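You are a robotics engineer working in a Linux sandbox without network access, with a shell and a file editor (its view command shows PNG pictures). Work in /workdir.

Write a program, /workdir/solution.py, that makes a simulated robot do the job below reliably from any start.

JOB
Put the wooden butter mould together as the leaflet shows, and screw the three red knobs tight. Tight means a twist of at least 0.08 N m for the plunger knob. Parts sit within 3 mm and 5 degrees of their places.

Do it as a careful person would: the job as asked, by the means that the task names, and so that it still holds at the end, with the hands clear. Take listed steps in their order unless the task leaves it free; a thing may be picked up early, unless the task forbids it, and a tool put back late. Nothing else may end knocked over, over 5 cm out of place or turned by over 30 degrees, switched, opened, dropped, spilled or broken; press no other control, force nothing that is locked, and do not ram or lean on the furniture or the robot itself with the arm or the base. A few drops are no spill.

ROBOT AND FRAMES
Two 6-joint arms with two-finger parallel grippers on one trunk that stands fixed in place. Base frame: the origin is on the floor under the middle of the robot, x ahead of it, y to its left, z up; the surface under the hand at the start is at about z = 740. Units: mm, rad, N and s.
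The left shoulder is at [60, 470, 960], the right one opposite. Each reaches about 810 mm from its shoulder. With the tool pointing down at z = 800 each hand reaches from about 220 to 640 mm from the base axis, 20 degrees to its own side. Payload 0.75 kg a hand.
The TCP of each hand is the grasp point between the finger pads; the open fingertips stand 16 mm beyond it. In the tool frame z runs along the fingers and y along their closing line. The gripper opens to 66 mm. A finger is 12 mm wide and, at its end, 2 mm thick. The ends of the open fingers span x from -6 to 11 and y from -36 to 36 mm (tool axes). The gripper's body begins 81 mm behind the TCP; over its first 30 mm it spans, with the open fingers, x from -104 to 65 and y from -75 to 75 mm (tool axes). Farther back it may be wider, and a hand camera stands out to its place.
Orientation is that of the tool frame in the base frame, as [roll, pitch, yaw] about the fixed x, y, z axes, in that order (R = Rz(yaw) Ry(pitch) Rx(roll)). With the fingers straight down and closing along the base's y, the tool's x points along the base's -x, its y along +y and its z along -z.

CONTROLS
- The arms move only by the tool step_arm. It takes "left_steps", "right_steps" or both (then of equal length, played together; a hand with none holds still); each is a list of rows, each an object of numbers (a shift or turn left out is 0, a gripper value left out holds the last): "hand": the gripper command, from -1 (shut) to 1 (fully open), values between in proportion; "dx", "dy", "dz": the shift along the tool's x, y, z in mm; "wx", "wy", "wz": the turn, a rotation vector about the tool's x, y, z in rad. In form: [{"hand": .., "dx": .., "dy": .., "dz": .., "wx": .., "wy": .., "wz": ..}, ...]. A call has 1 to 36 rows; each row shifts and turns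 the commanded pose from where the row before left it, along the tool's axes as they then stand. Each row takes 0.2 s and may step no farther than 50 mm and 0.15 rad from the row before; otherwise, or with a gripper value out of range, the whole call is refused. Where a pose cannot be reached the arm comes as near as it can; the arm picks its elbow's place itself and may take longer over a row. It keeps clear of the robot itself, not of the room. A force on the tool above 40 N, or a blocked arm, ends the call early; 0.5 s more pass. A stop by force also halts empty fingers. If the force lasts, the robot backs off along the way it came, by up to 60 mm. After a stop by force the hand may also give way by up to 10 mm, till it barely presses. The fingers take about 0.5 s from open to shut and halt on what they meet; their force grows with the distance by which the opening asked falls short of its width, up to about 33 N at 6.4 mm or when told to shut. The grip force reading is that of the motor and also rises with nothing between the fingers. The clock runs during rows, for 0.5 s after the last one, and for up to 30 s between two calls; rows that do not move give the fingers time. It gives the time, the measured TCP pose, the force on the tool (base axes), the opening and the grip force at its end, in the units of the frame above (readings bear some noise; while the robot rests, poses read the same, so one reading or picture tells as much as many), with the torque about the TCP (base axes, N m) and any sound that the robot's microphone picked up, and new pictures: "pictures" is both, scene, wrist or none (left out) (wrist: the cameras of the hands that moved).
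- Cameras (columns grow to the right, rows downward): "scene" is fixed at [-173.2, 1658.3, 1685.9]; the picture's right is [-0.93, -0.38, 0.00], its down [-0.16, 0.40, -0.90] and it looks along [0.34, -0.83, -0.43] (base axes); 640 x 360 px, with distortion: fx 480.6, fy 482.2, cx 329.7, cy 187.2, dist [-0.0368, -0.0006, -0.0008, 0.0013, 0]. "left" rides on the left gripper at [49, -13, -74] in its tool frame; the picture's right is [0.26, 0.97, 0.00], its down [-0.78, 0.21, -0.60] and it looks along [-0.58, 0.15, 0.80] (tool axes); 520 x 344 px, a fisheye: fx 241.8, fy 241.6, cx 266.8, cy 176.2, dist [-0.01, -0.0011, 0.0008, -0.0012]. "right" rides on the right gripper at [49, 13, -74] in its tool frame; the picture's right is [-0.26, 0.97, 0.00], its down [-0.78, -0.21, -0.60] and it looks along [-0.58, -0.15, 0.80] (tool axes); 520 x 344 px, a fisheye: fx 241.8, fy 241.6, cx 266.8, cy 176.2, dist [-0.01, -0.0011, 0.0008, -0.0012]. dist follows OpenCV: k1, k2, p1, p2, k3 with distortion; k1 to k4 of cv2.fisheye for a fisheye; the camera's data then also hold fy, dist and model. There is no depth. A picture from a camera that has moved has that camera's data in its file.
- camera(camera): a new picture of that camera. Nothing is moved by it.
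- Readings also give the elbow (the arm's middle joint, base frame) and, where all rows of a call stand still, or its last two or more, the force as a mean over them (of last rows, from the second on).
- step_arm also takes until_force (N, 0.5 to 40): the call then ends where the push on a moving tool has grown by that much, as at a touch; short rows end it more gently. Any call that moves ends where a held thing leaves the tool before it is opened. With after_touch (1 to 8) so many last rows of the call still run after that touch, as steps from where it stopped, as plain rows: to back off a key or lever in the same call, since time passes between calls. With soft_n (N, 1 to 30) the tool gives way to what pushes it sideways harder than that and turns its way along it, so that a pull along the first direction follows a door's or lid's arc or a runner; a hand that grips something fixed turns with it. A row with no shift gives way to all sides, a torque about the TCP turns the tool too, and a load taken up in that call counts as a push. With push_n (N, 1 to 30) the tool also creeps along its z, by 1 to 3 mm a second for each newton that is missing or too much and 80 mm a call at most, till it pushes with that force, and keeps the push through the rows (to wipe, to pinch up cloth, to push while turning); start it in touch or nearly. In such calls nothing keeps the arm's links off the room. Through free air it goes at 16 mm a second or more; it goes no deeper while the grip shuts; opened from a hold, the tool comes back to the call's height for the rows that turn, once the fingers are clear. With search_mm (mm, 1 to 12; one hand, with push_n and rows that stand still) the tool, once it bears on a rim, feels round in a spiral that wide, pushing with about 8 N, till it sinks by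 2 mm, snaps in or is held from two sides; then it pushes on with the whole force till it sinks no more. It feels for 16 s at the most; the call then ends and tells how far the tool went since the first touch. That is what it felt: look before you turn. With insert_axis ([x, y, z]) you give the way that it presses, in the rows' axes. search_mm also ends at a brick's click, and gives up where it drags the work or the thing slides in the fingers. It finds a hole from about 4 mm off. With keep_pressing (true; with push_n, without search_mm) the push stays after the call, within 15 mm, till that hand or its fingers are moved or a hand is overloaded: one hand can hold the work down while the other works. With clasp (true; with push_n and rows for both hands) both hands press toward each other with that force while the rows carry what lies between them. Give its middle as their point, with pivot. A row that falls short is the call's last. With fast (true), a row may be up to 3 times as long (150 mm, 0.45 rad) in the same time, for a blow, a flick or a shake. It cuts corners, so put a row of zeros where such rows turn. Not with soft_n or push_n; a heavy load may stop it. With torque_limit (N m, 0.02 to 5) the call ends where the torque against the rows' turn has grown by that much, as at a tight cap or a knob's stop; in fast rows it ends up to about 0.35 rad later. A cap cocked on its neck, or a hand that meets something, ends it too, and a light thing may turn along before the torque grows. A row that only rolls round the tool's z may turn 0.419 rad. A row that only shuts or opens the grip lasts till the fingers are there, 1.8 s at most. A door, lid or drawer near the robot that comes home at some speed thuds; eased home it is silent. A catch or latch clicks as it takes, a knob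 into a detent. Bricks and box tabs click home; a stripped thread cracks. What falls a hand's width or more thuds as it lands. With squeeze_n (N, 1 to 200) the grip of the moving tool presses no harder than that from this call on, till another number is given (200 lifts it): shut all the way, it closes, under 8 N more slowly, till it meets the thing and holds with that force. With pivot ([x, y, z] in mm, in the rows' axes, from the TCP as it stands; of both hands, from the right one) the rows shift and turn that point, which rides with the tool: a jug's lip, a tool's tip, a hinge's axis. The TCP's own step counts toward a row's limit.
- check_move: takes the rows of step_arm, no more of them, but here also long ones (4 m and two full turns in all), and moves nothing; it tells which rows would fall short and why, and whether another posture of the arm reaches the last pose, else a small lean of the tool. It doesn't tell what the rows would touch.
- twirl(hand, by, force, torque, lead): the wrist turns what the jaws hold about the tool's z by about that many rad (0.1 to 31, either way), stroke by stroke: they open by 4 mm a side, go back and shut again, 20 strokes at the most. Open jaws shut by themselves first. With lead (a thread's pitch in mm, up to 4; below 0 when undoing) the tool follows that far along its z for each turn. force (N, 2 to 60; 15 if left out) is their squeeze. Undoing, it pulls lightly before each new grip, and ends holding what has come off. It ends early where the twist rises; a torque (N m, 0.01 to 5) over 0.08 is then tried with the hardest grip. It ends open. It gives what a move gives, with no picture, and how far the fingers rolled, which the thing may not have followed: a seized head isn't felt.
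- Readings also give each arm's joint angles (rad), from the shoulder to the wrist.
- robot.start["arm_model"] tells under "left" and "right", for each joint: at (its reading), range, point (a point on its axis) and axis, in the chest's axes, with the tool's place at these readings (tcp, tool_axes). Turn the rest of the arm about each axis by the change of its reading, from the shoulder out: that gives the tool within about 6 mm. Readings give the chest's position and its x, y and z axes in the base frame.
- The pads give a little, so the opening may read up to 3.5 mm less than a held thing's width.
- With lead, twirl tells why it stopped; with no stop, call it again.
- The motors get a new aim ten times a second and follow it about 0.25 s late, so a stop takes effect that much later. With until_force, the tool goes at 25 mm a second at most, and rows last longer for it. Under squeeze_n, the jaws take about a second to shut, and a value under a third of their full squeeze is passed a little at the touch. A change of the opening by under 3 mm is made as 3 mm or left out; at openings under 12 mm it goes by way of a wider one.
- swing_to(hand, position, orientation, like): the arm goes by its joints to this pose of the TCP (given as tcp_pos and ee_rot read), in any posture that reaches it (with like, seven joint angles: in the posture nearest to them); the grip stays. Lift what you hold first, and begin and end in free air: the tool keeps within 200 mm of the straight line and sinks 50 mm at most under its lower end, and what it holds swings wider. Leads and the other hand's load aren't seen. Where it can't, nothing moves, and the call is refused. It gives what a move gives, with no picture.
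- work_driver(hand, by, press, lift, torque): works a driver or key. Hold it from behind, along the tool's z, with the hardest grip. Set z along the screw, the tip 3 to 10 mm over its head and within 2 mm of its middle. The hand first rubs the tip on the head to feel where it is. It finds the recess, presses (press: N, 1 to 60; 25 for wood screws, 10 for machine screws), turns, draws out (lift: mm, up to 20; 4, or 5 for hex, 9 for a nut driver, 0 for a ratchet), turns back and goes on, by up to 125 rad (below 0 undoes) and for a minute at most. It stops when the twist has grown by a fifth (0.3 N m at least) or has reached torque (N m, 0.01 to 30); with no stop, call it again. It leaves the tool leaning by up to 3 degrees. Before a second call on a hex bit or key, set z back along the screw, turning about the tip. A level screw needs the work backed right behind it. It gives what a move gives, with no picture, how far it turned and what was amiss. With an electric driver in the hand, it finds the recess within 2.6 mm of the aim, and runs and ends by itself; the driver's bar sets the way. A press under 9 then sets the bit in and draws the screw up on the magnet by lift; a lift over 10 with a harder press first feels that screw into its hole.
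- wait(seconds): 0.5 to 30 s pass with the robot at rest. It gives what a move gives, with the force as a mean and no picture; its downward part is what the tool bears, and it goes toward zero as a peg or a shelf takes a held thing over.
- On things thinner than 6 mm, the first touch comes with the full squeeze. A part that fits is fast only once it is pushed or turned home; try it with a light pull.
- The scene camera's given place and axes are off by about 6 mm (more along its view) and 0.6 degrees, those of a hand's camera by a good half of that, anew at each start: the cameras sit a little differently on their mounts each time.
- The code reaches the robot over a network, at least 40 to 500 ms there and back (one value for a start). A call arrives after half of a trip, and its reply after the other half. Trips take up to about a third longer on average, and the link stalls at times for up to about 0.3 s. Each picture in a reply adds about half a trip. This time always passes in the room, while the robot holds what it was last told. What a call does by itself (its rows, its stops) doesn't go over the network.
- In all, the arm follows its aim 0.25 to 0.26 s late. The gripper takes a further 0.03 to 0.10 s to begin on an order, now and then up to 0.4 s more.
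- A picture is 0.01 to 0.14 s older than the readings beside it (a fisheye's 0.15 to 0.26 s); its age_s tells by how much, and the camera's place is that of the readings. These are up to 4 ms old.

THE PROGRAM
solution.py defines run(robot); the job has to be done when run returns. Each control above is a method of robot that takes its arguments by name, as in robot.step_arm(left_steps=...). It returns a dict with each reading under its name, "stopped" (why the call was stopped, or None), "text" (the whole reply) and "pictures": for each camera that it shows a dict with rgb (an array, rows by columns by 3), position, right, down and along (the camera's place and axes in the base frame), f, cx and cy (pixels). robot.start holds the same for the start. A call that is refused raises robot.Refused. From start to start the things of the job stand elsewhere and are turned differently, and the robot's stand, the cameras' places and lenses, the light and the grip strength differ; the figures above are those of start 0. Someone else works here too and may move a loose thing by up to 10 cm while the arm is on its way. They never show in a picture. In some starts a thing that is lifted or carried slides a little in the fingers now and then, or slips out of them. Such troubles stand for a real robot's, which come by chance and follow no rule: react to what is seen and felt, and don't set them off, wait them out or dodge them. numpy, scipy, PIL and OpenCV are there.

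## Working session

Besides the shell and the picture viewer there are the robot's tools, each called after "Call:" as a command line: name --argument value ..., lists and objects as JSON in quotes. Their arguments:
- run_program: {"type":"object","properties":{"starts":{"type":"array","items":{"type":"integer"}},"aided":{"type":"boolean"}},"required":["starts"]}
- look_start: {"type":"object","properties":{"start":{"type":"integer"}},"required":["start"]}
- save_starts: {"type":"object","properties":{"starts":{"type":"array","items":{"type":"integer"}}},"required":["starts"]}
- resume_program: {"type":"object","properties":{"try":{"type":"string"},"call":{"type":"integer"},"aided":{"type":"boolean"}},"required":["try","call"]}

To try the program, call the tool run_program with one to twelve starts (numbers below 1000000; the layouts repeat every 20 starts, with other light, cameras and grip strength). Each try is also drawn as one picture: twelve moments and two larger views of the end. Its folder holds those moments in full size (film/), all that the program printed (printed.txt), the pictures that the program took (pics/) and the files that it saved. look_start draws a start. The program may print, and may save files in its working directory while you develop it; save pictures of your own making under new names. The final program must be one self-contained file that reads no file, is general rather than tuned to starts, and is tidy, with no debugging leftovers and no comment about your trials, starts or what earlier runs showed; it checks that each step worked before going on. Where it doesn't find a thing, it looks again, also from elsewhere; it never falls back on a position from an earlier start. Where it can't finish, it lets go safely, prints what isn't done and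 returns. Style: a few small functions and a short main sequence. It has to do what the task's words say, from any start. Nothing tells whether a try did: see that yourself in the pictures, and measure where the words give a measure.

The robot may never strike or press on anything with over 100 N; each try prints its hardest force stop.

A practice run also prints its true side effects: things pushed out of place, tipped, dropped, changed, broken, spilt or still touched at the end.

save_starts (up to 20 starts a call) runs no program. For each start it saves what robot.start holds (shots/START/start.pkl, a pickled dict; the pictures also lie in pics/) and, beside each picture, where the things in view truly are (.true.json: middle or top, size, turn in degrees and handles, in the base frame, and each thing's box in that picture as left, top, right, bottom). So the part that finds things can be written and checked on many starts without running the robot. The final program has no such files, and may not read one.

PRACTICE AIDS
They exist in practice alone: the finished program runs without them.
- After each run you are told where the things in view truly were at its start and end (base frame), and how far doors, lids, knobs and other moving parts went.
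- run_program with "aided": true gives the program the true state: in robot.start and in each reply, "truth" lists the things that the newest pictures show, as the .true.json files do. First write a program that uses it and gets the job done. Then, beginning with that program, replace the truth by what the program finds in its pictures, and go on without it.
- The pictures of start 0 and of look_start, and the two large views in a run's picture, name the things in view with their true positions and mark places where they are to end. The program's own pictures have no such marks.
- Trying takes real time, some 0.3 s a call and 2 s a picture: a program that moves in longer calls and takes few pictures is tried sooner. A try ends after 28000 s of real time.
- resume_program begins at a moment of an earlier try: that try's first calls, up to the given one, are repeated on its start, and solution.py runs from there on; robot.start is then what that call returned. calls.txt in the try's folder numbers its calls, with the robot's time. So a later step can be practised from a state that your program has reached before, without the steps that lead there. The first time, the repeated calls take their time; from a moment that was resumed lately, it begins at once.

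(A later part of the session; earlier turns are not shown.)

View /workdir/dev/lay.png

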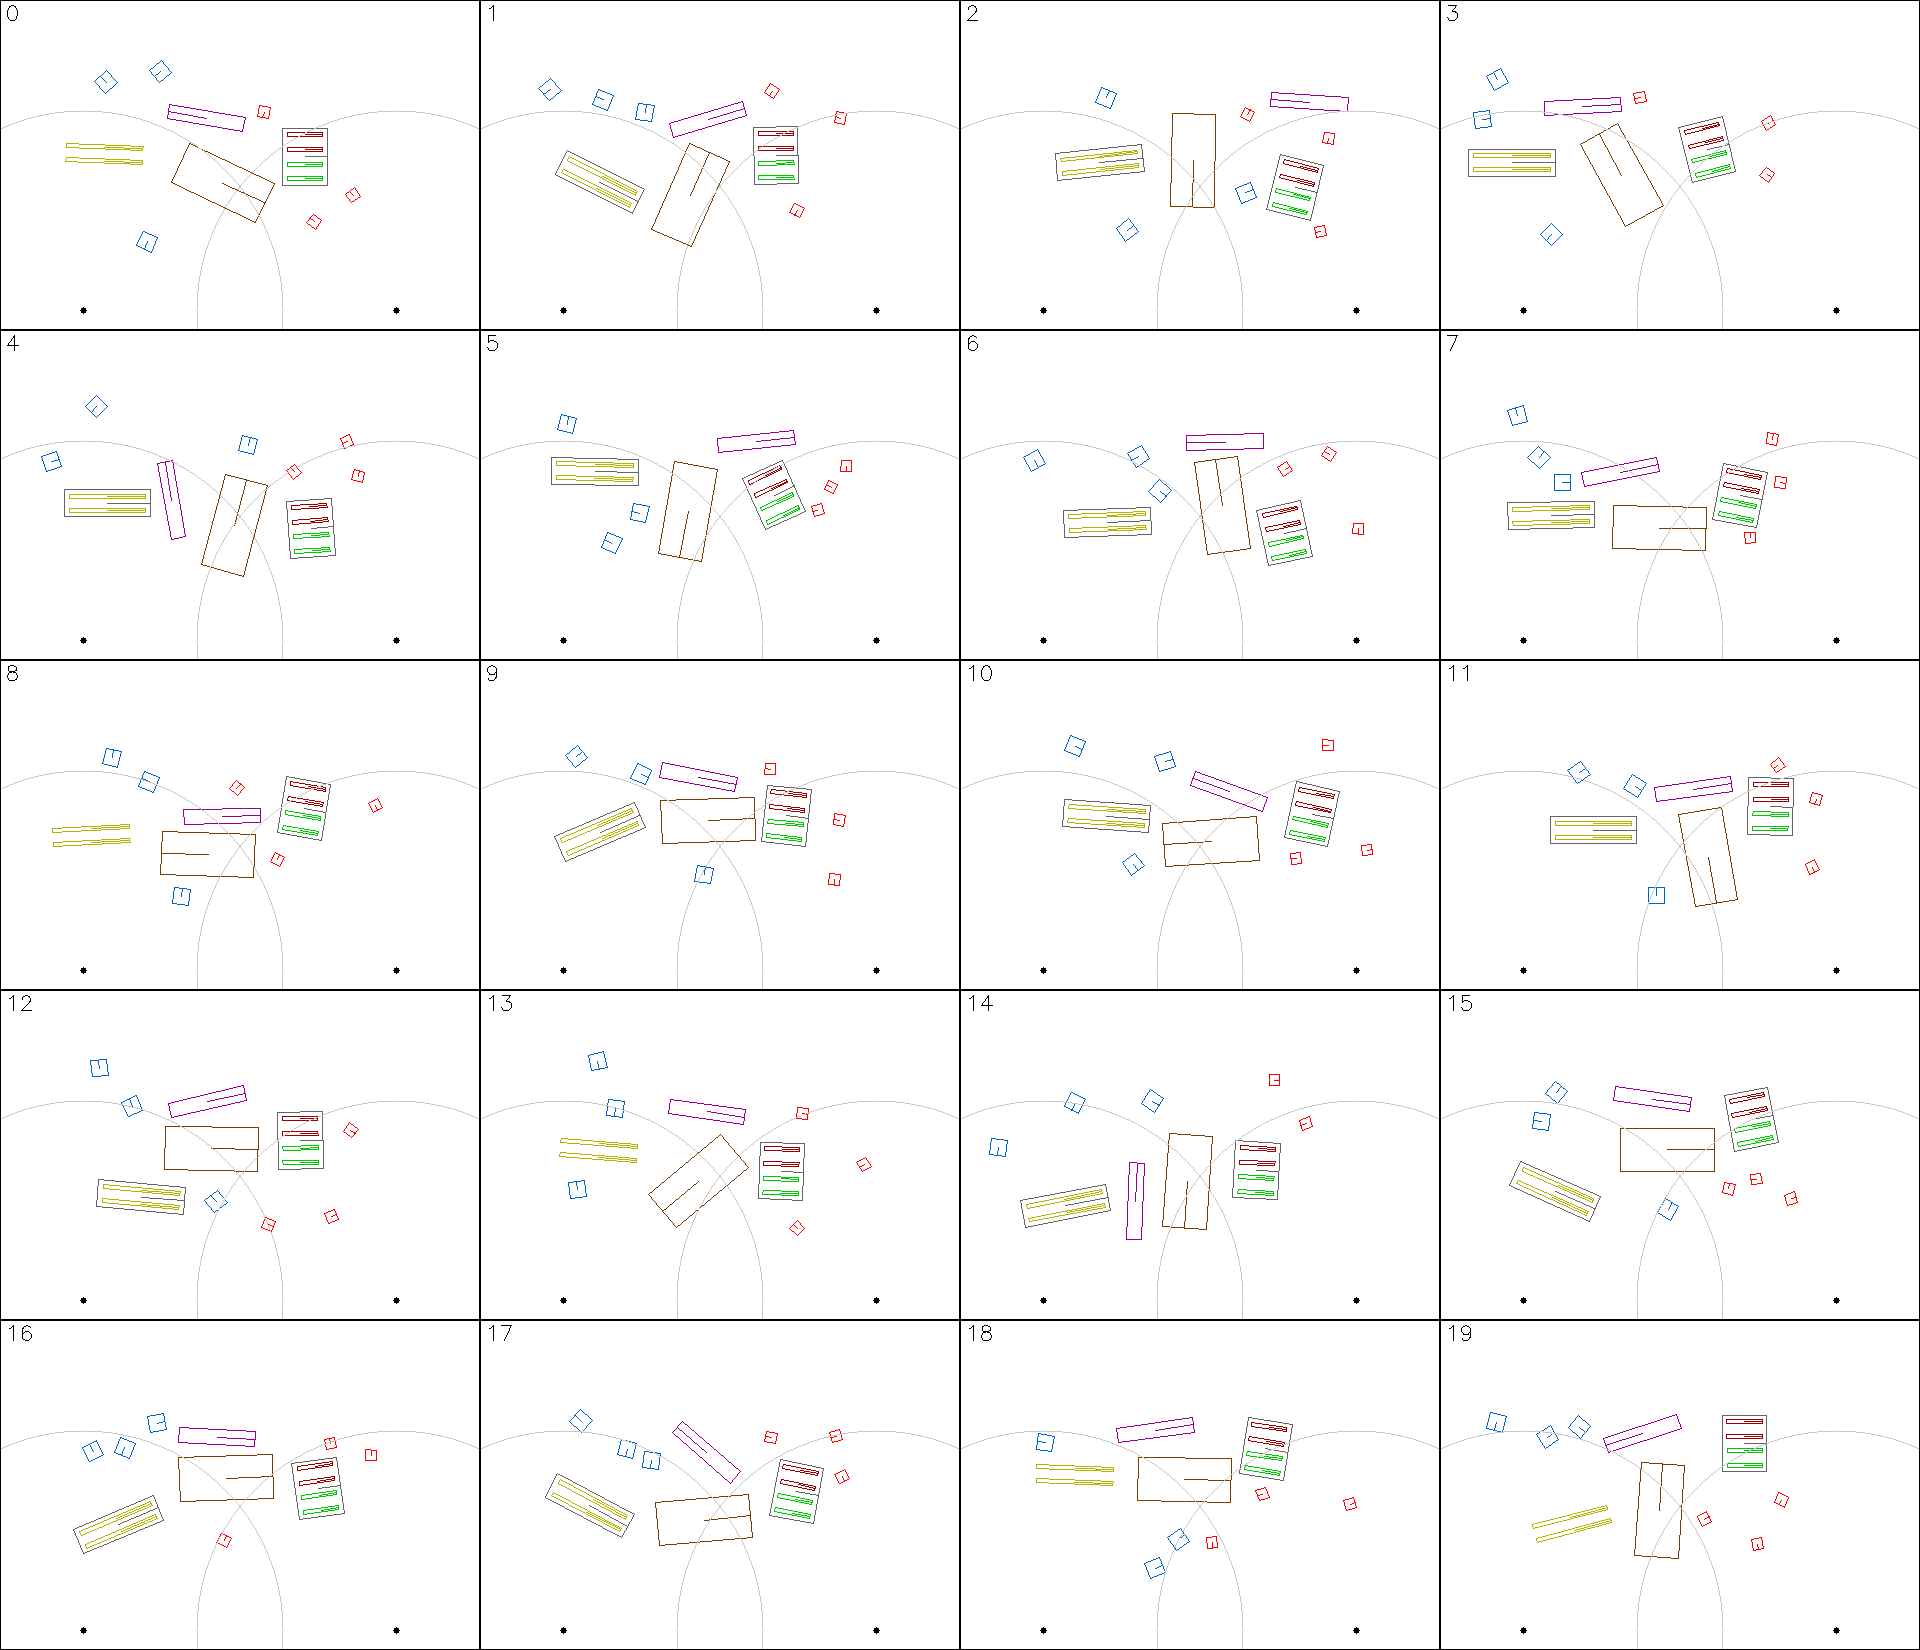

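View /workdir/dev/scenes.png

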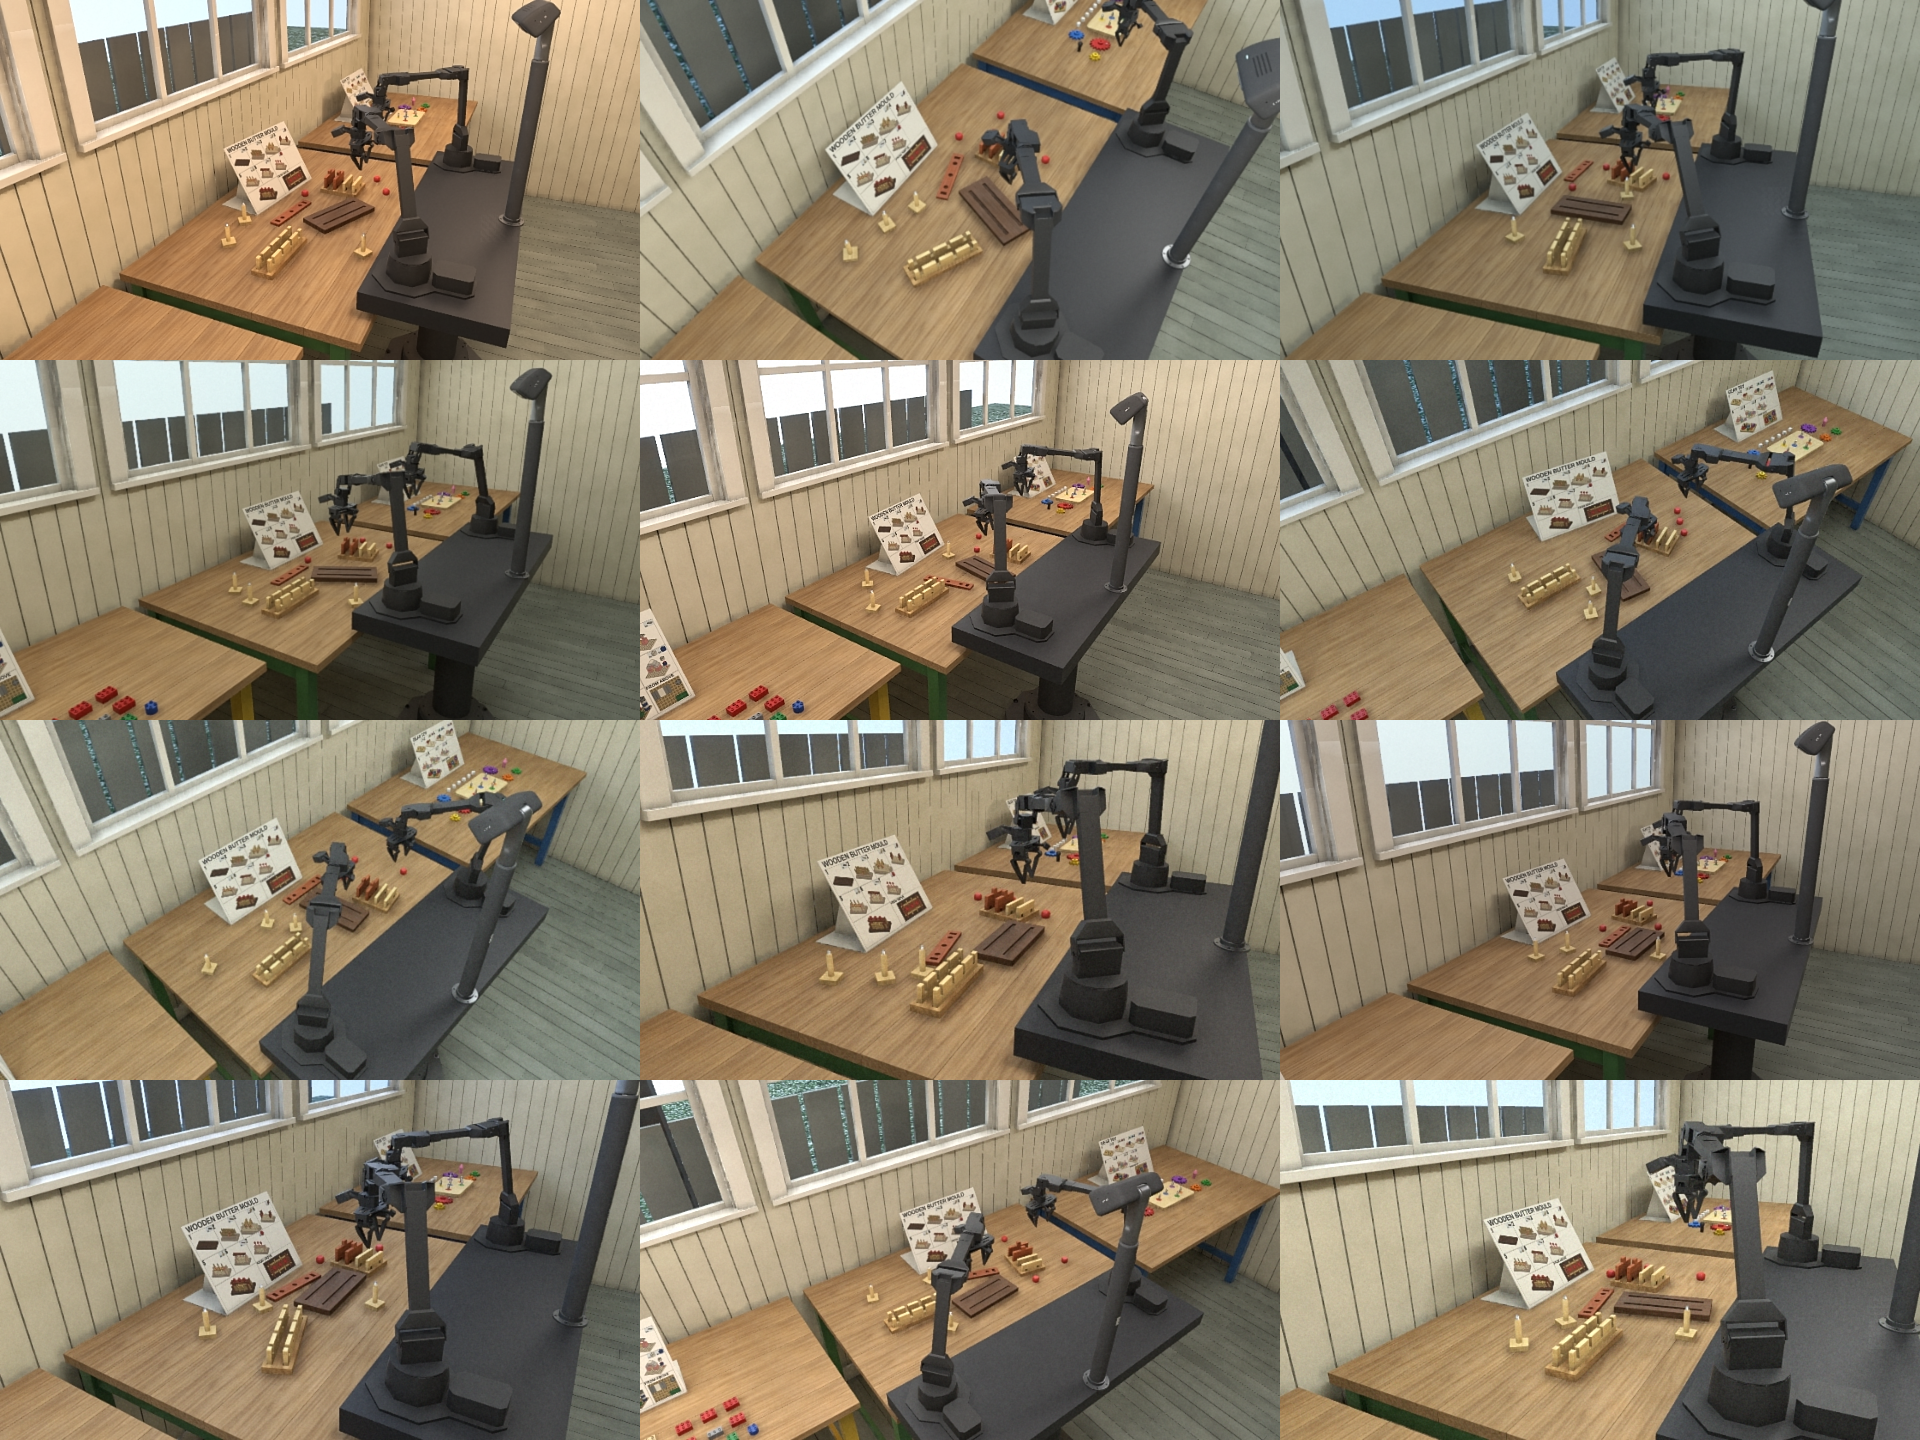

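```bash
cd /workdir; cat > dev/basic.py <<'E'
import numpy as np, pickle, time, os
from scipy.spatial.transform import Rotation as Rot
def pose(p,R):
    T=np.eye(4);T[:3,:3]=R;T[:3,3]=p;return T
def rv(v): return Rot.from_rotvec(v).as_matrix()
DOWN=np.diag([-1.,1,-1])
def tool(yaw=0,tilt=0,side=0):
    return rv([0,0,np.radians(yaw)])@rv([0,-np.radians(tilt),0])@rv([np.radians(side),0,0])@DOWN
def meas(r,h): return pose(r[h+'_tcp_pos'],Rot.from_euler('xyz',r[h+'_ee_rot']).as_matrix())
class B:
    def __init__(s,robot):
        s.r=robot;s.last=robot.start;s.cmd={h:meas(s.last,h) for h in('left','right')};s.log=[('start',None,None,robot.start)]
    def go(s,h,p,R,hand=None,pics=None,step=30,still=0,tag='',**kw):
        A=s.cmd[h];T=pose(p,R);w=Rot.from_matrix(A[:3,:3].T@R).as_rotvec()
        n=int(max(1,np.ceil(np.linalg.norm(T[:3,3]-A[:3,3])/step),np.ceil(np.linalg.norm(w)/.14)))
        rows=[]
        for i in range(n):
            d=(A[:3,:3]@rv(w*i/n)).T@(T[:3,3]-A[:3,3])/n
            row=dict(zip(['dx','dy','dz','wx','wy','wz'],map(float,[*d,*(w/n)])))
            if hand is not None: row['hand']=hand
            rows.append(row)
        rows+=[{'dx':0.}]*still
        while rows:
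            k=dict(kw)
            if pics and len(rows)<=36:k['pictures']=pics
            r=s.r.step_arm(**{h+'_steps':rows[:36]},**k);rows=rows[36:]
        s.cmd[h]=T;s.last=r;s.log.append((tag,h,T,r))
        M=meas(r,h)
        print(tag,h,'t',r['time'],'cmd',np.round(p,1),'err',np.round(M[:3,3]-p,1),np.round(np.degrees(Rot.from_matrix(M[:3,:3]@R.T).as_rotvec()),1),'F',r[h+'_ft_force'],'op',r[h+'_opening'],r['stopped'])
        return r
    def snap(s,c,tag=''):
        r=s.r.camera(camera=c);s.log.append((tag,c,None,r));return r
    def save(s): pickle.dump(s.log,open('log.pkl','wb'))
E
cat dev/basic.py > solution.py; cat >> solution.py <<'E'
def run(robot):
    b=B(robot)
    print(os.getcwd(), os.path.exists('/workdir/dev/basic.py'), [a for a in dir(robot) if not a.startswith('_')])
    try:
        r=b.go('left',[420,150,1000],tool(-20,0));print(r['text'])
        for i in range(2): r=b.go('left',[420,150,1000],tool(-20,0))
        r=b.go('left',[640,120,960],tool(-15,40),pics='both',still=2);print(r['text'], r.keys())
        r=b.go('left',[700,100,960],tool(-15,48),pics='wrist',still=2)
        r=b.go('left',[690,40,950],tool(-28,55),pics='wrist',still=2)
        r=b.go('left',[710,110,900],tool(-22,52),pics='wrist',still=2)
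        r=b.go('left',[690,40,890],tool(-30,55),pics='wrist',still=2)
        r=b.go('left',[440,100,900],tool(-25,0),pics='wrist',still=2)
        r=b.snap('left');print(r['text'],r.keys())
        r=robot.check_move(left_steps=[{'dx':-300.}]);print(r)
    finally: b.save()
E
```

```text
(no output)
```

Call:
run_program --starts '[0]' --aided true

```text
start 0: the program ran to its end; ended at 16 s after 11 calls; force stops 0; side effects: none; picture: runs/003_start0/film.png
truly, at the start (base frame, mm): mould base middle [441.0, 52.0, 751.0], turned -115.0 degrees; mould side middle [506.0, 407.0, 776.0], turned -92.0 degrees; mould side middle [548.0, 406.0, 776.0], turned -92.0 degrees; mould divider middle [454.0, -195.0, 772.0], turned -90.0 degrees; mould divider middle [498.0, -195.0, 772.0], turned -90.0 degrees; mould end middle [542.0, -195.0, 788.0], turned -90.0 degrees; mould end middle [586.0, -195.0, 788.0], turned -90.0 degrees; butter plunger middle [776.0, 238.0, 785.0], turned 130.0 degrees; butter plunger middle [744.0, 402.0, 785.0], turned 43.0 degrees; butter plunger middle [265.0, 278.0, 785.0], turned 157.0 degrees; mould yoke middle [636.0, 101.0, 746.0], turned 80.0 degrees; plunger knob middle [325.0, -223.0, 753.0], turned 53.0 degrees; plunger knob middle [404.0, -339.0, 753.0], turned 37.0 degrees; plunger knob middle [654.0, -72.0, 753.0], turned 169.0 degrees; short draining rack middle [520.0, -195.0, 750.0], turned -90.0 degrees
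truly, at the end (base frame, mm): mould base middle [441.0, 52.0, 751.0], turned -115.0 degrees; mould side middle [506.0, 407.0, 776.0], turned -92.0 degrees; mould side middle [548.0, 406.0, 776.0], turned -92.0 degrees; mould divider middle [454.0, -195.0, 772.0], turned -90.0 degrees; mould divider middle [498.0, -195.0, 772.0], turned -90.0 degrees; mould end middle [542.0, -195.0, 788.0], turned -90.0 degrees; mould end middle [586.0, -195.0, 788.0], turned -90.0 degrees; butter plunger middle [776.0, 238.0, 785.0], turned 130.0 degrees; butter plunger middle [744.0, 402.0, 785.0], turned 43.0 degrees; butter plunger middle [265.0, 278.0, 785.0], turned 157.0 degrees; mould yoke middle [636.0, 101.0, 746.0], turned 80.0 degrees; plunger knob middle [325.0, -223.0, 753.0], turned 53.0 degrees; plunger knob middle [404.0, -339.0, 753.0], turned 37.0 degrees; plunger knob middle [654.0, -72.0, 753.0], turned 169.0 degrees; short draining rack middle [520.0, -195.0, 750.0], turned -90.0 degrees; long draining rack middle [527.0, 406.0, 750.0], turned -92.0 degrees
s the last pose from here)', 'left hand would fall short': 'row 1 (row 1: the arm is stretched; short by 234.0 mm and 0.0 rad; no clear posture reaches the last pose from here)', 'truth': [{'name': 'mould base', 'centre': [441.0, 52.0, 751.0], 'size': [280.0, 130.0, 23.0], 'yaw': -115.0, 'tilt': 0, 'foot_top_z': [740.0, 763.0]}, {'name': 'mould side', 'centre': [506.0, 407.0, 776.0], 'size': [230.0, 12.0, 56.0], 'yaw': -92.0, 'tilt': 0, 'foot_top_z': [748.0, 804.0]}, {'name': 'mould side', 'centre': [548.0, 406.0, 776.0], 'size': [230.0, 12.0, 56.0], 'yaw': -92.0, 'tilt': 0, 'foot_top_z': [748.0, 804.0]}, {'name': 'mould divider', 'centre': [454.0, -195.0, 772.0], 'size': [106.0, 12.0, 49.0], 'yaw': -90.0,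 'tilt': 0, 'foot_top_z': [748.0, 797.0]}, {'name': 'mould divider', 'centre': [498.0, -195.0, 772.0], 'size': [106.0, 12.0, 49.0], 'yaw': -90.0, 'tilt': 0, 'foot_top_z': [748.0, 797.0]}, {'name': 'mould end', 'centre': [542.0, -195.0, 788.0], 'size': [106.0, 12.0, 81.0], 'yaw': -90.0, 'tilt': 0, 'foot_top_z': [748.0, 829.0]}, {'name': 'mould end', 'centre': [586.0, -195.0, 788.0], 'size': [106.0, 12.0, 81.0], 'yaw': -90.0, 'tilt': 0, 'foot_top_z': [748.0, 829.0]}, {'name': 'butter plunger', 'centre': [776.0, 238.0, 785.0], 'size': [48.0, 48.0, 89.0], 'yaw': 130.0, 'tilt': 0, 'foot_top_z': [740.0, 829.0]}, {'name': 'butter plunger', 'centre': [744.0, 402.0, 785.0], 'size': [48.0, 48.0, 89.0], 'yaw': 43.0, 'tilt': 0, 'foot_top_z': [740.0, 829.0]}, {'name': 'butter plunger', 'centre': [265.0, 278.0, 785.0], 'size': [48.0, 48.0, 89.0], 'yaw': 157.0, 'tilt': 0, 'foot_top_z': [740.0, 829.0]}, {'name': 'mould yoke', 'centre': [636.0, 101.0, 746.0], 'size': [230.0, 44.0, 12.0], 'yaw': 80.0, 'tilt': 0, 'foot_top_z': [740.0, 752.0]}, {'name': 'plunger knob', 'centre': [325.0, -223.0, 753.0], 'size': [32.0, 32.0, 26.0], 'yaw': 53.0, 'tilt': 0, 'foot_top_z': [740.0, 766.0]}, {'name': 'plunger knob', 'centre': [404.0, -339.0, 753.0], 'size': [32.0, 32.0, 26.0], 'yaw': 37.0, 'tilt': 0, 'foot_top_z': [740.0, 766.0]}, {'name': 'plunger knob', 'centre': [654.0, -72.0, 753.0], 'size': [32.0, 32.0, 26.0], 'yaw': 169.0, 'tilt': 0, 'foot_top_z': [740.0, 766.0]}, {'name': 'short draining rack', 'centre': [520.0, -195.0, 750.0], 'size': [134.0, 170.0, 20.0], 'yaw': -90.0, 'tilt': 0, 'foot_top_z': [740.0, 760.0]}, {'name': 'long draining rack', 'centre': [527.0, 406.0, 750.0], 'size': [260.0, 80.0, 20.0], 'yaw': -92.0, 'tilt': 0, 'foot_top_z': [740.0, 760.0]}], 'pictures': {}}
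```

```bash
cd /workdir; ls runs/003_start0 runs/003_start0/pics; cut -c1-300 runs/003_start0/printed.txt | grep -v '^right_\|^chest'; cat > dev/mont.py <<'E'
import sys,cv2,numpy as np
def mont(ims,out,cols=3,scale=1.0,rot=False):
    ims=[cv2.imread(i) if isinstance(i,str) else i for i in ims]
    if rot: ims=[i[::-1,::-1] for i in ims]
    ims=[cv2.resize(i,None,fx=scale,fy=scale,interpolation=cv2.INTER_CUBIC if scale>1 else cv2.INTER_AREA) for i in ims]
    h=max(i.shape[0] for i in ims);w=max(i.shape[1] for i in ims)
    ims=[cv2.copyMakeBorder(i,0,h-i.shape[0],0,w-i.shape[1],0) for i in ims]
    while len(ims)%cols: ims.append(np.zeros_like(ims[0]))
    cv2.imwrite(out,np.vstack([np.hstack(ims[i:i+cols]) for i in range(0,len(ims),cols)]))
if __name__=='__main__':
    mont(sys.argv[4:],'/workdir/dev/m.png',int(sys.argv[1]),float(sys.argv[2]),int(sys.argv[3]))
E
python3 dev/mont.py 3 1.2 1 $(ls runs/003_start0/pics/*left.png | tail -7 | head -6)
```

```text
runs/003_start0:
calls.txt
film
film.png
log.pkl
pics
printed.txt
solution.py

runs/003_start0/pics:
000_left.json
000_left.png
000_right.json
000_right.png
000_scene.json
000_scene.png
004_left.json
004_left.png
004_scene.json
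004_scene.png
005_left.json
005_left.png
006_left.json
006_left.png
007_left.json
007_left.png
008_left.json
008_left.png
010_left.json
010_left.png
011_left.json
011_left.png
/workdir/runs/003_start0 True ['Refused', 'start']
 left t 1.4 cmd [ 420  150 1000] err [-4.   1.3 -1.3] [0.3 0.6 0.4] F [-0.2, 0.4, 0.2] op 66.0 None
time: 1.4
left_tcp_pos: [416.0, 151.3, 998.7]
left_ee_rot: [3.14, -0.011, 2.8]
left_ft_force: [-0.2, 0.4, 0.2]
left_ft_torque: [0.06, 0.1, 0.0]
left_opening: 66.0
left_grasp_force: 0.0
left_joint angles: [0.728, 0.435, 0.0, 1.166, 0.003, 1.553, 0.386]
left_elbow: [193.9, 350.2, 1207.0]
left joints allow a turn about the tool's z of: [3.316, -2.618]
 left t 2.3 cmd [ 420  150 1000] err [-2.9  0.6 -1.3] [0.  0.3 0.2] F [1.7, -2.3, 0.9] op 66.0 None
 left t 3.2 cmd [ 420  150 1000] err [-2.9  0.6 -1.3] [0.  0.3 0.2] F [2.0, -2.1, 1.3] op 66.0 None
 left t 5.9 cmd [640 120 960] err [-3.8  1.5  3.2] [-0.4  0.4 -0.1] F [-11.9, 8.5, -1.5] op 66.0 None
time: 5.9
left_tcp_pos: [636.2, 121.5, 963.2]
left_ee_rot: [-3.131, 0.693, 2.885]
left_ft_force: [-11.9, 8.5, -1.5]
left_mean force: [-11.04, 7.78, -1.33]
left_ft_torque: [0.04, 0.12, 0.0]
left_opening: 66.0
left_grasp_force: 0.1
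left_joint angles: [0.606, 0.773, 0.0, 0.853, -0.276, 0.869, 0.452]
left_elbow: [267.0, 325.8, 1133.0]
left joints allow a turn about the tool's z of: [3.491, -2.618]
 left t 7.3 cmd [700 100 960] err [-10.1   2.    3. ] [-0.3  1.   0. ] F [-4.4, 3.0, 0.8] op 66.0 None
 left t 9.1 cmd [690  40 950] err [ -7.6   4.6 -13.3] [0.3 1.9 0.3] F [8.3, -6.8, 1.0] op 66.0 None
 left t 10.8 cmd [710 110 900] err [-12.8   3.9 -29.9] [ 0.9  3.2 -0.1] F [16.8, -10.6, -3.2] op 66.0 None
 left t 12.6 cmd [690  40 890] err [-8.6  4.4  2.8] [-0.   1.   0.4] F [-13.5, 10.6, 0.3] op 66.0 None
 left t 15.6 cmd [440 100 900] err [ -6.3   4.5 -10. ] [ 0.8  1.7 -0.1] F [9.7, -8.5, -1.2] op 66.0 None
taken dict_keys(['stopped', 'text', 'taken', 'truth', 'pictures'])
{'stopped': None, 'text': 'left hand would fall short: row 1 (row 1: the arm is stretched; short by 234.0 mm and 0.0 rad; no clear posture reaches the last pose from here)', 'left hand would fall short': 'row 1 (row 1: the arm is stretched; short by 234.0 mm and 0.0 rad; no clear posture reaches the
```

View /workdir/dev/m.png

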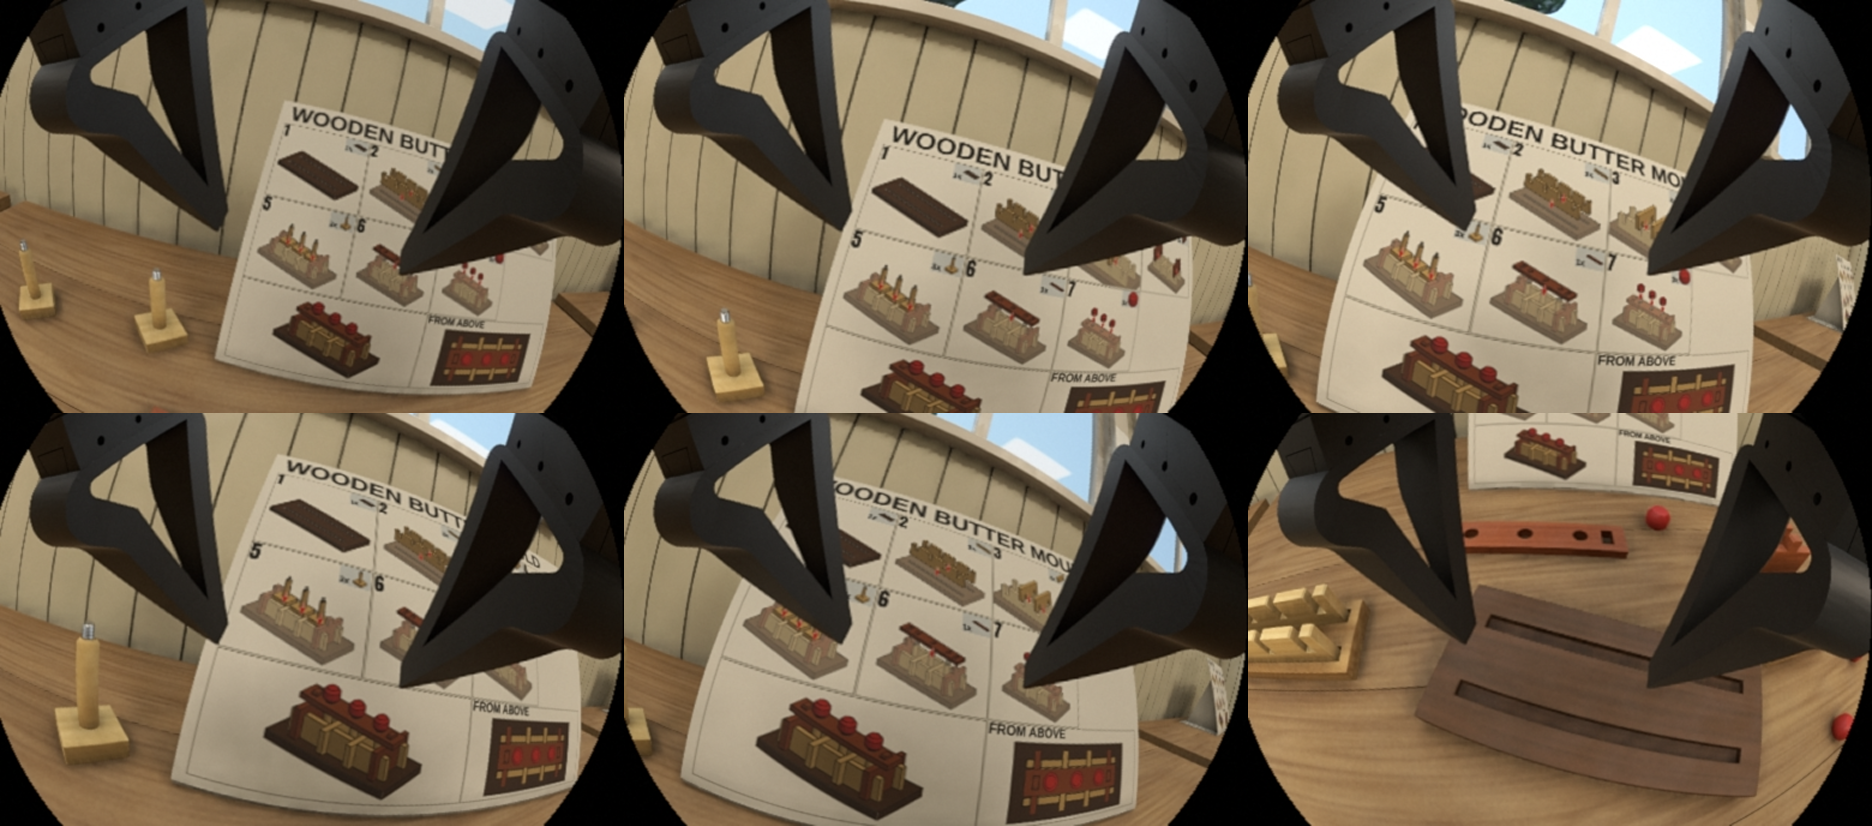

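```bash
cd /workdir; cat > dev/kin0.py <<'E'
import numpy as np
from basic import *
L1=np.hypot(300,59.55);A0=np.arctan2(59.55,300);L2=300.;L3=199.85
SH={'left':np.array([60,470,960.]),'right':np.array([60,-470,960.])}
SG={'left':np.array([-1,1,1,-1,1,-1.]),'right':np.ones(6)}
def Rz(a):c,s=np.cos(a),np.sin(a);return np.array([[c,-s,0],[s,c,0],[0,0,1]])
def Ry(a):c,s=np.cos(a),np.sin(a);return np.array([[c,0,s],[0,1,0],[-s,0,c]])
def Q(r,h): return np.delete(r[h+'_joint angles'],2)*SG[h]
def fk(h,q,full=False):
    R0=Rz(q[0]);R1=R0@Ry(q[1]);e=SH[h]+R1@[59.55,0,300];R2=R1@Ry(q[2]);w=e+R2[:,2]*L2
    R3=R2@Rz(q[3]);R4=R3@Ry(q[4]);R5=R4@Rz(q[5]);T=pose(w+R5[:,2]*L3,R5)
    if full:
        ax=np.array([[0,0,1],R0[:,1],R0[:,1],R2[:,2],R3[:,1],R4[:,2]]);pt=np.array([SH[h],SH[h],e,w,w,w])
        return T,np.vstack([np.cross(ax,T[:3,3]-pt).T,ax.T]),ax,pt
    return T
def ik(h,T):
    w=T[:3,3]-T[:3,2]*L3-SH[h];q0=np.arctan2(w[1],w[0]);r=np.hypot(w[0],w[1]);d=np.hypot(r,w[2])
    c=np.clip((d*d-L1*L1-L2*L2)/(2*L1*L2),-1,1);b=np.arccos(c)
    a=np.arctan2(r,w[2])-np.arctan2(L2*np.sin(b),L1+L2*c);q1=a-A0;q2=b+A0
    M=(Rz(q0)@Ry(q1+q2)).T@T[:3,:3]
    return np.array([q0,q1,q2,np.arctan2(M[1,2],M[0,2]),np.arccos(np.clip(M[2,2],-1,1)),np.arctan2(M[2,1],-M[2,0])])
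E
cat > solution.py <<'E'
import sys; sys.path.insert(0,'/workdir/dev')
from kin0 import *
def run(robot):
    b=B(robot)
    def V(h,p,y,t,s=0,tag='',**k): return b.go(h,p,tool(y,t,s),pics='wrist',still=3,tag=tag,**k)
    try:
        V('left',[400,120,920],-45,0,tag='base')
        V('left',[420,70,860],-25,0,tag='base')
        V('left',[430,60,810],-25,10,tag='base')
        V('left',[440,70,850],-115,0,tag='base')
        V('left',[440,70,850],65,0,tag='base')
        V('left',[400,70,900],-25,-15,tag='base')
        V('left',[580,130,860],-10,20,tag='yoke')
        V('left',[610,120,810],-15,28,tag='yoke')
        V('left',[570,200,850],-70,10,tag='yoke')
        V('left',[480,400,920],0,0,tag='side')
        V('left',[500,400,860],0,15,tag='side')
        V('left',[450,400,810],0,40,tag='side')
        V('left',[500,350,860],0,-20,tag='side')
        V('left',[520,400,860],-90,0,tag='side')
        V('left',[300,300,930],-40,0,tag='pl')
        V('left',[270,280,870],-40,0,tag='pl')
        V('left',[275,270,870],-40,-30,tag='pl')
        V('left',[500,400,950],0,20,tag='pl')
        V('left',[700,402,830],0,50,tag='pl')
        V('left',[735,402,800],0,55,tag='pl')
        V('left',[600,400,950],0,30,tag='pl')
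        V('right',[330,-225,860],20,0,tag='knob')
        V('right',[325,-223,790],20,0,tag='knob')
        V('right',[380,-340,850],0,30,tag='knob')
        V('right',[385,-340,790],0,45,tag='knob')
        V('right',[400,-200,880],0,20,tag='rack')
        V('right',[410,-195,810],0,40,tag='rack')
        V('right',[450,-195,880],0,0,tag='rack')
        V('right',[530,-195,890],0,0,tag='rack')
        V('right',[520,-210,890],70,0,tag='rack')
        V('right',[520,-210,890],140,0,tag='rack')
        V('right',[650,-180,960],30,40,tag='leaf')
        V('right',[740,-130,940],25,60,tag='leaf')
        V('right',[454,-195,900],90,0,hand=0.2,tag='div')
        V('right',[454,-195,830],90,0,hand=0.2,tag='div')
        V('right',[454,-195,792],90,0,hand=0.2,tag='div')
        V('right',[454,-195,792],90,0,hand=-1,tag='div')
        V('right',[454,-195,900],90,0,hand=-1,tag='div')
        V('right',[380,-30,960],0,0,hand=-1,tag='div')
        V('left',[380,200,980],-90,60,tag='div')
        V('left',[380,50,950],-90,60,tag='div')
        V('left',[380,100,1030],-90,60,tag='div')
        V('right',[380,-30,960],90,0,hand=-1,tag='div')
        V('left',[380,100,1030],-90,60,tag='div')
        V('left',[380,200,980],-90,60,tag='div')
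        V('right',[454,-195,900],90,0,hand=-1,tag='div')
        V('right',[454,-195,800],90,0,hand=-1,tag='div')
        V('right',[454,-195,800],90,0,hand=.2,tag='div')
        V('right',[454,-195,900],90,0,hand=.2,tag='div')
        V('right',[542,-195,900],90,0,hand=.2,tag='end')
        V('right',[542,-195,815],90,0,hand=.2,tag='end')
        V('right',[542,-195,815],90,0,hand=-1,tag='end')
        V('right',[542,-195,930],90,0,hand=-1,tag='end')
        V('right',[380,-30,970],0,0,hand=-1,tag='end')
        V('left',[380,50,950],-90,60,tag='end')
        V('left',[380,70,1000],-90,50,tag='end')
        V('left',[380,200,980],-90,60,tag='end')
    finally: b.save(); print(' '*3000)
E
```

```text
(no output)
```

Call:
run_program --starts '[0]' --aided true

```text
start 0: the program ran to its end; ended at 123 s after 57 calls; force stops 4, the hardest at 84 N; side effects: mould end1 is still touched; picture: runs/004_start0/film.png
truly, at the start (base frame, mm): mould base middle [441.0, 52.0, 751.0], turned -115.0 degrees; mould side middle [506.0, 407.0, 776.0], turned -92.0 degrees; mould side middle [548.0, 406.0, 776.0], turned -92.0 degrees; mould divider middle [454.0, -195.0, 772.0], turned -90.0 degrees; mould divider middle [498.0, -195.0, 772.0], turned -90.0 degrees; mould end middle [542.0, -195.0, 788.0], turned -90.0 degrees; mould end middle [586.0, -195.0, 788.0], turned -90.0 degrees; butter plunger middle [776.0, 238.0, 785.0], turned 130.0 degrees; butter plunger middle [744.0, 402.0, 785.0], turned 43.0 degrees; butter plunger middle [265.0, 278.0, 785.0], turned 157.0 degrees; mould yoke middle [636.0, 101.0, 746.0], turned 80.0 degrees; plunger knob middle [325.0, -223.0, 753.0], turned 53.0 degrees; plunger knob middle [404.0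, -339.0, 753.0], turned 37.0 degrees; plunger knob middle [654.0, -72.0, 753.0], turned 169.0 degrees; short draining rack middle [520.0, -195.0, 750.0], turned -90.0 degrees
truly, at the end (base frame, mm): mould base middle [441.0, 52.0, 751.0], turned -115.0 degrees; mould side middle [506.0, 407.0, 776.0], turned -92.0 degrees; mould side middle [548.0, 406.0, 776.0], turned -92.0 degrees; mould divider middle [410.0, -197.0, 764.0], turned -91.0 degrees; mould divider middle [497.0, -200.0, 772.0], turned -90.0 degrees; mould end middle [376.0, -27.0, 939.0], turned 179.0 degrees; mould end middle [585.0, -201.0, 788.0], turned -90.0 degrees; butter plunger middle [776.0, 238.0, 785.0], turned 130.0 degrees; butter plunger middle [744.0, 402.0, 785.0], turned 43.0 degrees; butter plunger middle [265.0, 278.0, 785.0], turned 157.0 degrees; mould yoke middle [636.0, 101.0, 746.0], turned 80.0 degrees; plunger knob middle [325.0, -223.0, 753.0], turned 53.0 degrees; plunger knob middle [404.0, -339.0, 753.0], turned 37.0 degrees; plunger knob middle [654.0, -72.0, 753.0], turned 169.0 degrees; long draining rack middle [527.0, 406.0, 750.0], turned -92.0 degrees; short draining rack middle [518.0, -200.0, 750.0], turned -90.0 degrees
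```

```bash
cd /workdir; cut -c1-200 runs/004_start0/printed.txt | cat -n | tail -26; python3 dev/mont.py 4 0.95 1 $(ls runs/004_start0/pics/*left.png | sed -n 2,21p)
```

```text
    33	leaf right t 72.4 cmd [ 740 -130  940] err [ 0.6 -1.3 -3.5] [-0.3  0.7  0.3] F [-16.8, -9.2, 1.3] op 66.0 None
    34	div right t 76.0 cmd [ 454 -195  900] err [  1.9  -1.1 -11.2] [-0.8  0.8  0.1] F [8.9, 6.6, -0.1] op 40.0 None
    35	div right t 77.9 cmd [ 454 -195  830] err [3.6 0.3 6.6] [ 0.2 -0.7  0.2] F [3.1, 1.3, 2.7] op 40.0 None
    36	div right t 79.7 cmd [ 454 -195  792] err [4.7 0.7 7.2] [ 0.2 -0.7  0.2] F [3.3, 1.4, 2.5] op 40.0 None
    37	div right t 81.4 cmd [ 454 -195  792] err [4.5 1.2 6.1] [ 0.2 -0.7  0.2] F [3.3, 2.1, 3.7] op 10.9 None
    38	div right t 83.5 cmd [ 454 -195  900] err [ -3.2  -3.  -17. ] [-1.4  1.6  0.2] F [-1.7, -1.1, -4.9] op 10.9 None
    39	div right t 87.3 cmd [380 -30 960] err [ 0.4 -3.5  0.2] [-0.5 -0.3  0.2] F [-9.7, -13.8, -5.2] op 10.9 None
    40	div left t 88.3 cmd [380 200 980] err [ -48.8  139.6 -207.5] [ 59.  -76.7 -70.7] F [-1.9, 0.1, -7.2] op 66.0 None
    41	div left t 89.6 cmd [380  50 950] err [ -38.4  285.3 -191.9] [ 60.1 -77.6 -68.3] F [-8.0, 0.8, 13.8] op 65.8 stopped in row 3 (left hand): the force on the tool passed its limit at 77 N (the readings 
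    42	div left t 90.5 cmd [ 380  100 1030] err [ -46.7  238.2 -271.5] [ 60.  -77.3 -69.2] F [5.1, -2.4, -7.3] op 66.0 None
    43	div right t 94.3 cmd [380 -30 960] err [ 0.2 -4.2  0.3] [-0.6 -0.2 -0. ] F [-6.1, -7.4, -4.8] op 10.9 None
    44	div left t 95.9 cmd [ 380  100 1030] err [ -47.1  238.3 -271.5] [ 60.  -77.3 -69.2] F [3.8, -1.8, -7.2] op 66.0 None
    45	div left t 97.2 cmd [380 200 980] err [ -27.5  144.6 -176.9] [ 58.9 -77.  -69.3] F [-1.4, -2.2, -6.0] op 66.0 None
    46	div right t 100.0 cmd [ 454 -195  900] err [-0.5 -3.7 -8.4] [-1.   1.1  0.2] F [9.9, 7.4, -1.0] op 10.9 None
    47	div right t 102.1 cmd [ 454 -195  800] err [ 4.3 -1.  10.7] [ 0.4 -0.9  0.1] F [1.1, 1.6, 2.7] op 10.9 None
    48	div right t 104.7 cmd [ 454 -195  800] err [ 4.  -0.6 10.6] [ 0.5 -0.8  0.1] F [2.3, 0.2, 0.5] op 39.8 None
    49	div right t 106.9 cmd [ 454 -195  900] err [ -3.   -4.5 -12.4] [-1.   1.4  0.1] F [-2.8, -1.2, -5.0] op 39.8 None
    50	end right t 108.9 cmd [ 542 -195  900] err [-0.6 -3.   7.4] [ 0.2 -0.3  0. ] F [-13.9, -7.4, -2.4] op 39.8 None
    51	end right t 110.9 cmd [ 542 -195  815] err [ 2.2 -1.7  9.9] [ 0.5 -0.8 -0. ] F [4.2, 2.4, 1.6] op 39.8 None
    52	end right t 112.6 cmd [ 542 -195  815] err [ 1.8 -1.8  9.5] [ 0.4 -0.7 -0. ] F [-1.8, -1.0, 3.7] op 11.4 None
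    53	end right t 114.8 cmd [ 542 -195  930] err [ -0.6  -2.8 -17.5] [-1.   1.9  0.1] F [-4.0, -2.0, -5.5] op 11.2 None
    54	end right t 118.5 cmd [380 -30 970] err [ 1.  -4.1  4.3] [-0.1 -0.5  0.3] F [-9.8, -14.0, -5.1] op 11.2 None
    55	end left t 120.1 cmd [380  50 950] err [ -10.3  285.3 -191.2] [ 59.8 -78.2 -67.6] F [-7.9, 1.8, 10.5] op 65.8 stopped in row 5 (left hand): the force on the tool passed its limit at 77 N (the readings
    56	end left t 121.2 cmd [ 380   70 1000] err [ -42.5  270.9 -234.8] [ 57.3 -74.9 -70. ] F [3.2, -1.2, -7.4] op 66.0 None
    57	end left t 122.6 cmd [380 200 980] err [ -30.8  152.5 -150.8] [ 59.3 -78.5 -67.9] F [-0.7, -2.4, -6.0] op 66.0 None
    58	                                                                                                                                                                                                        
```

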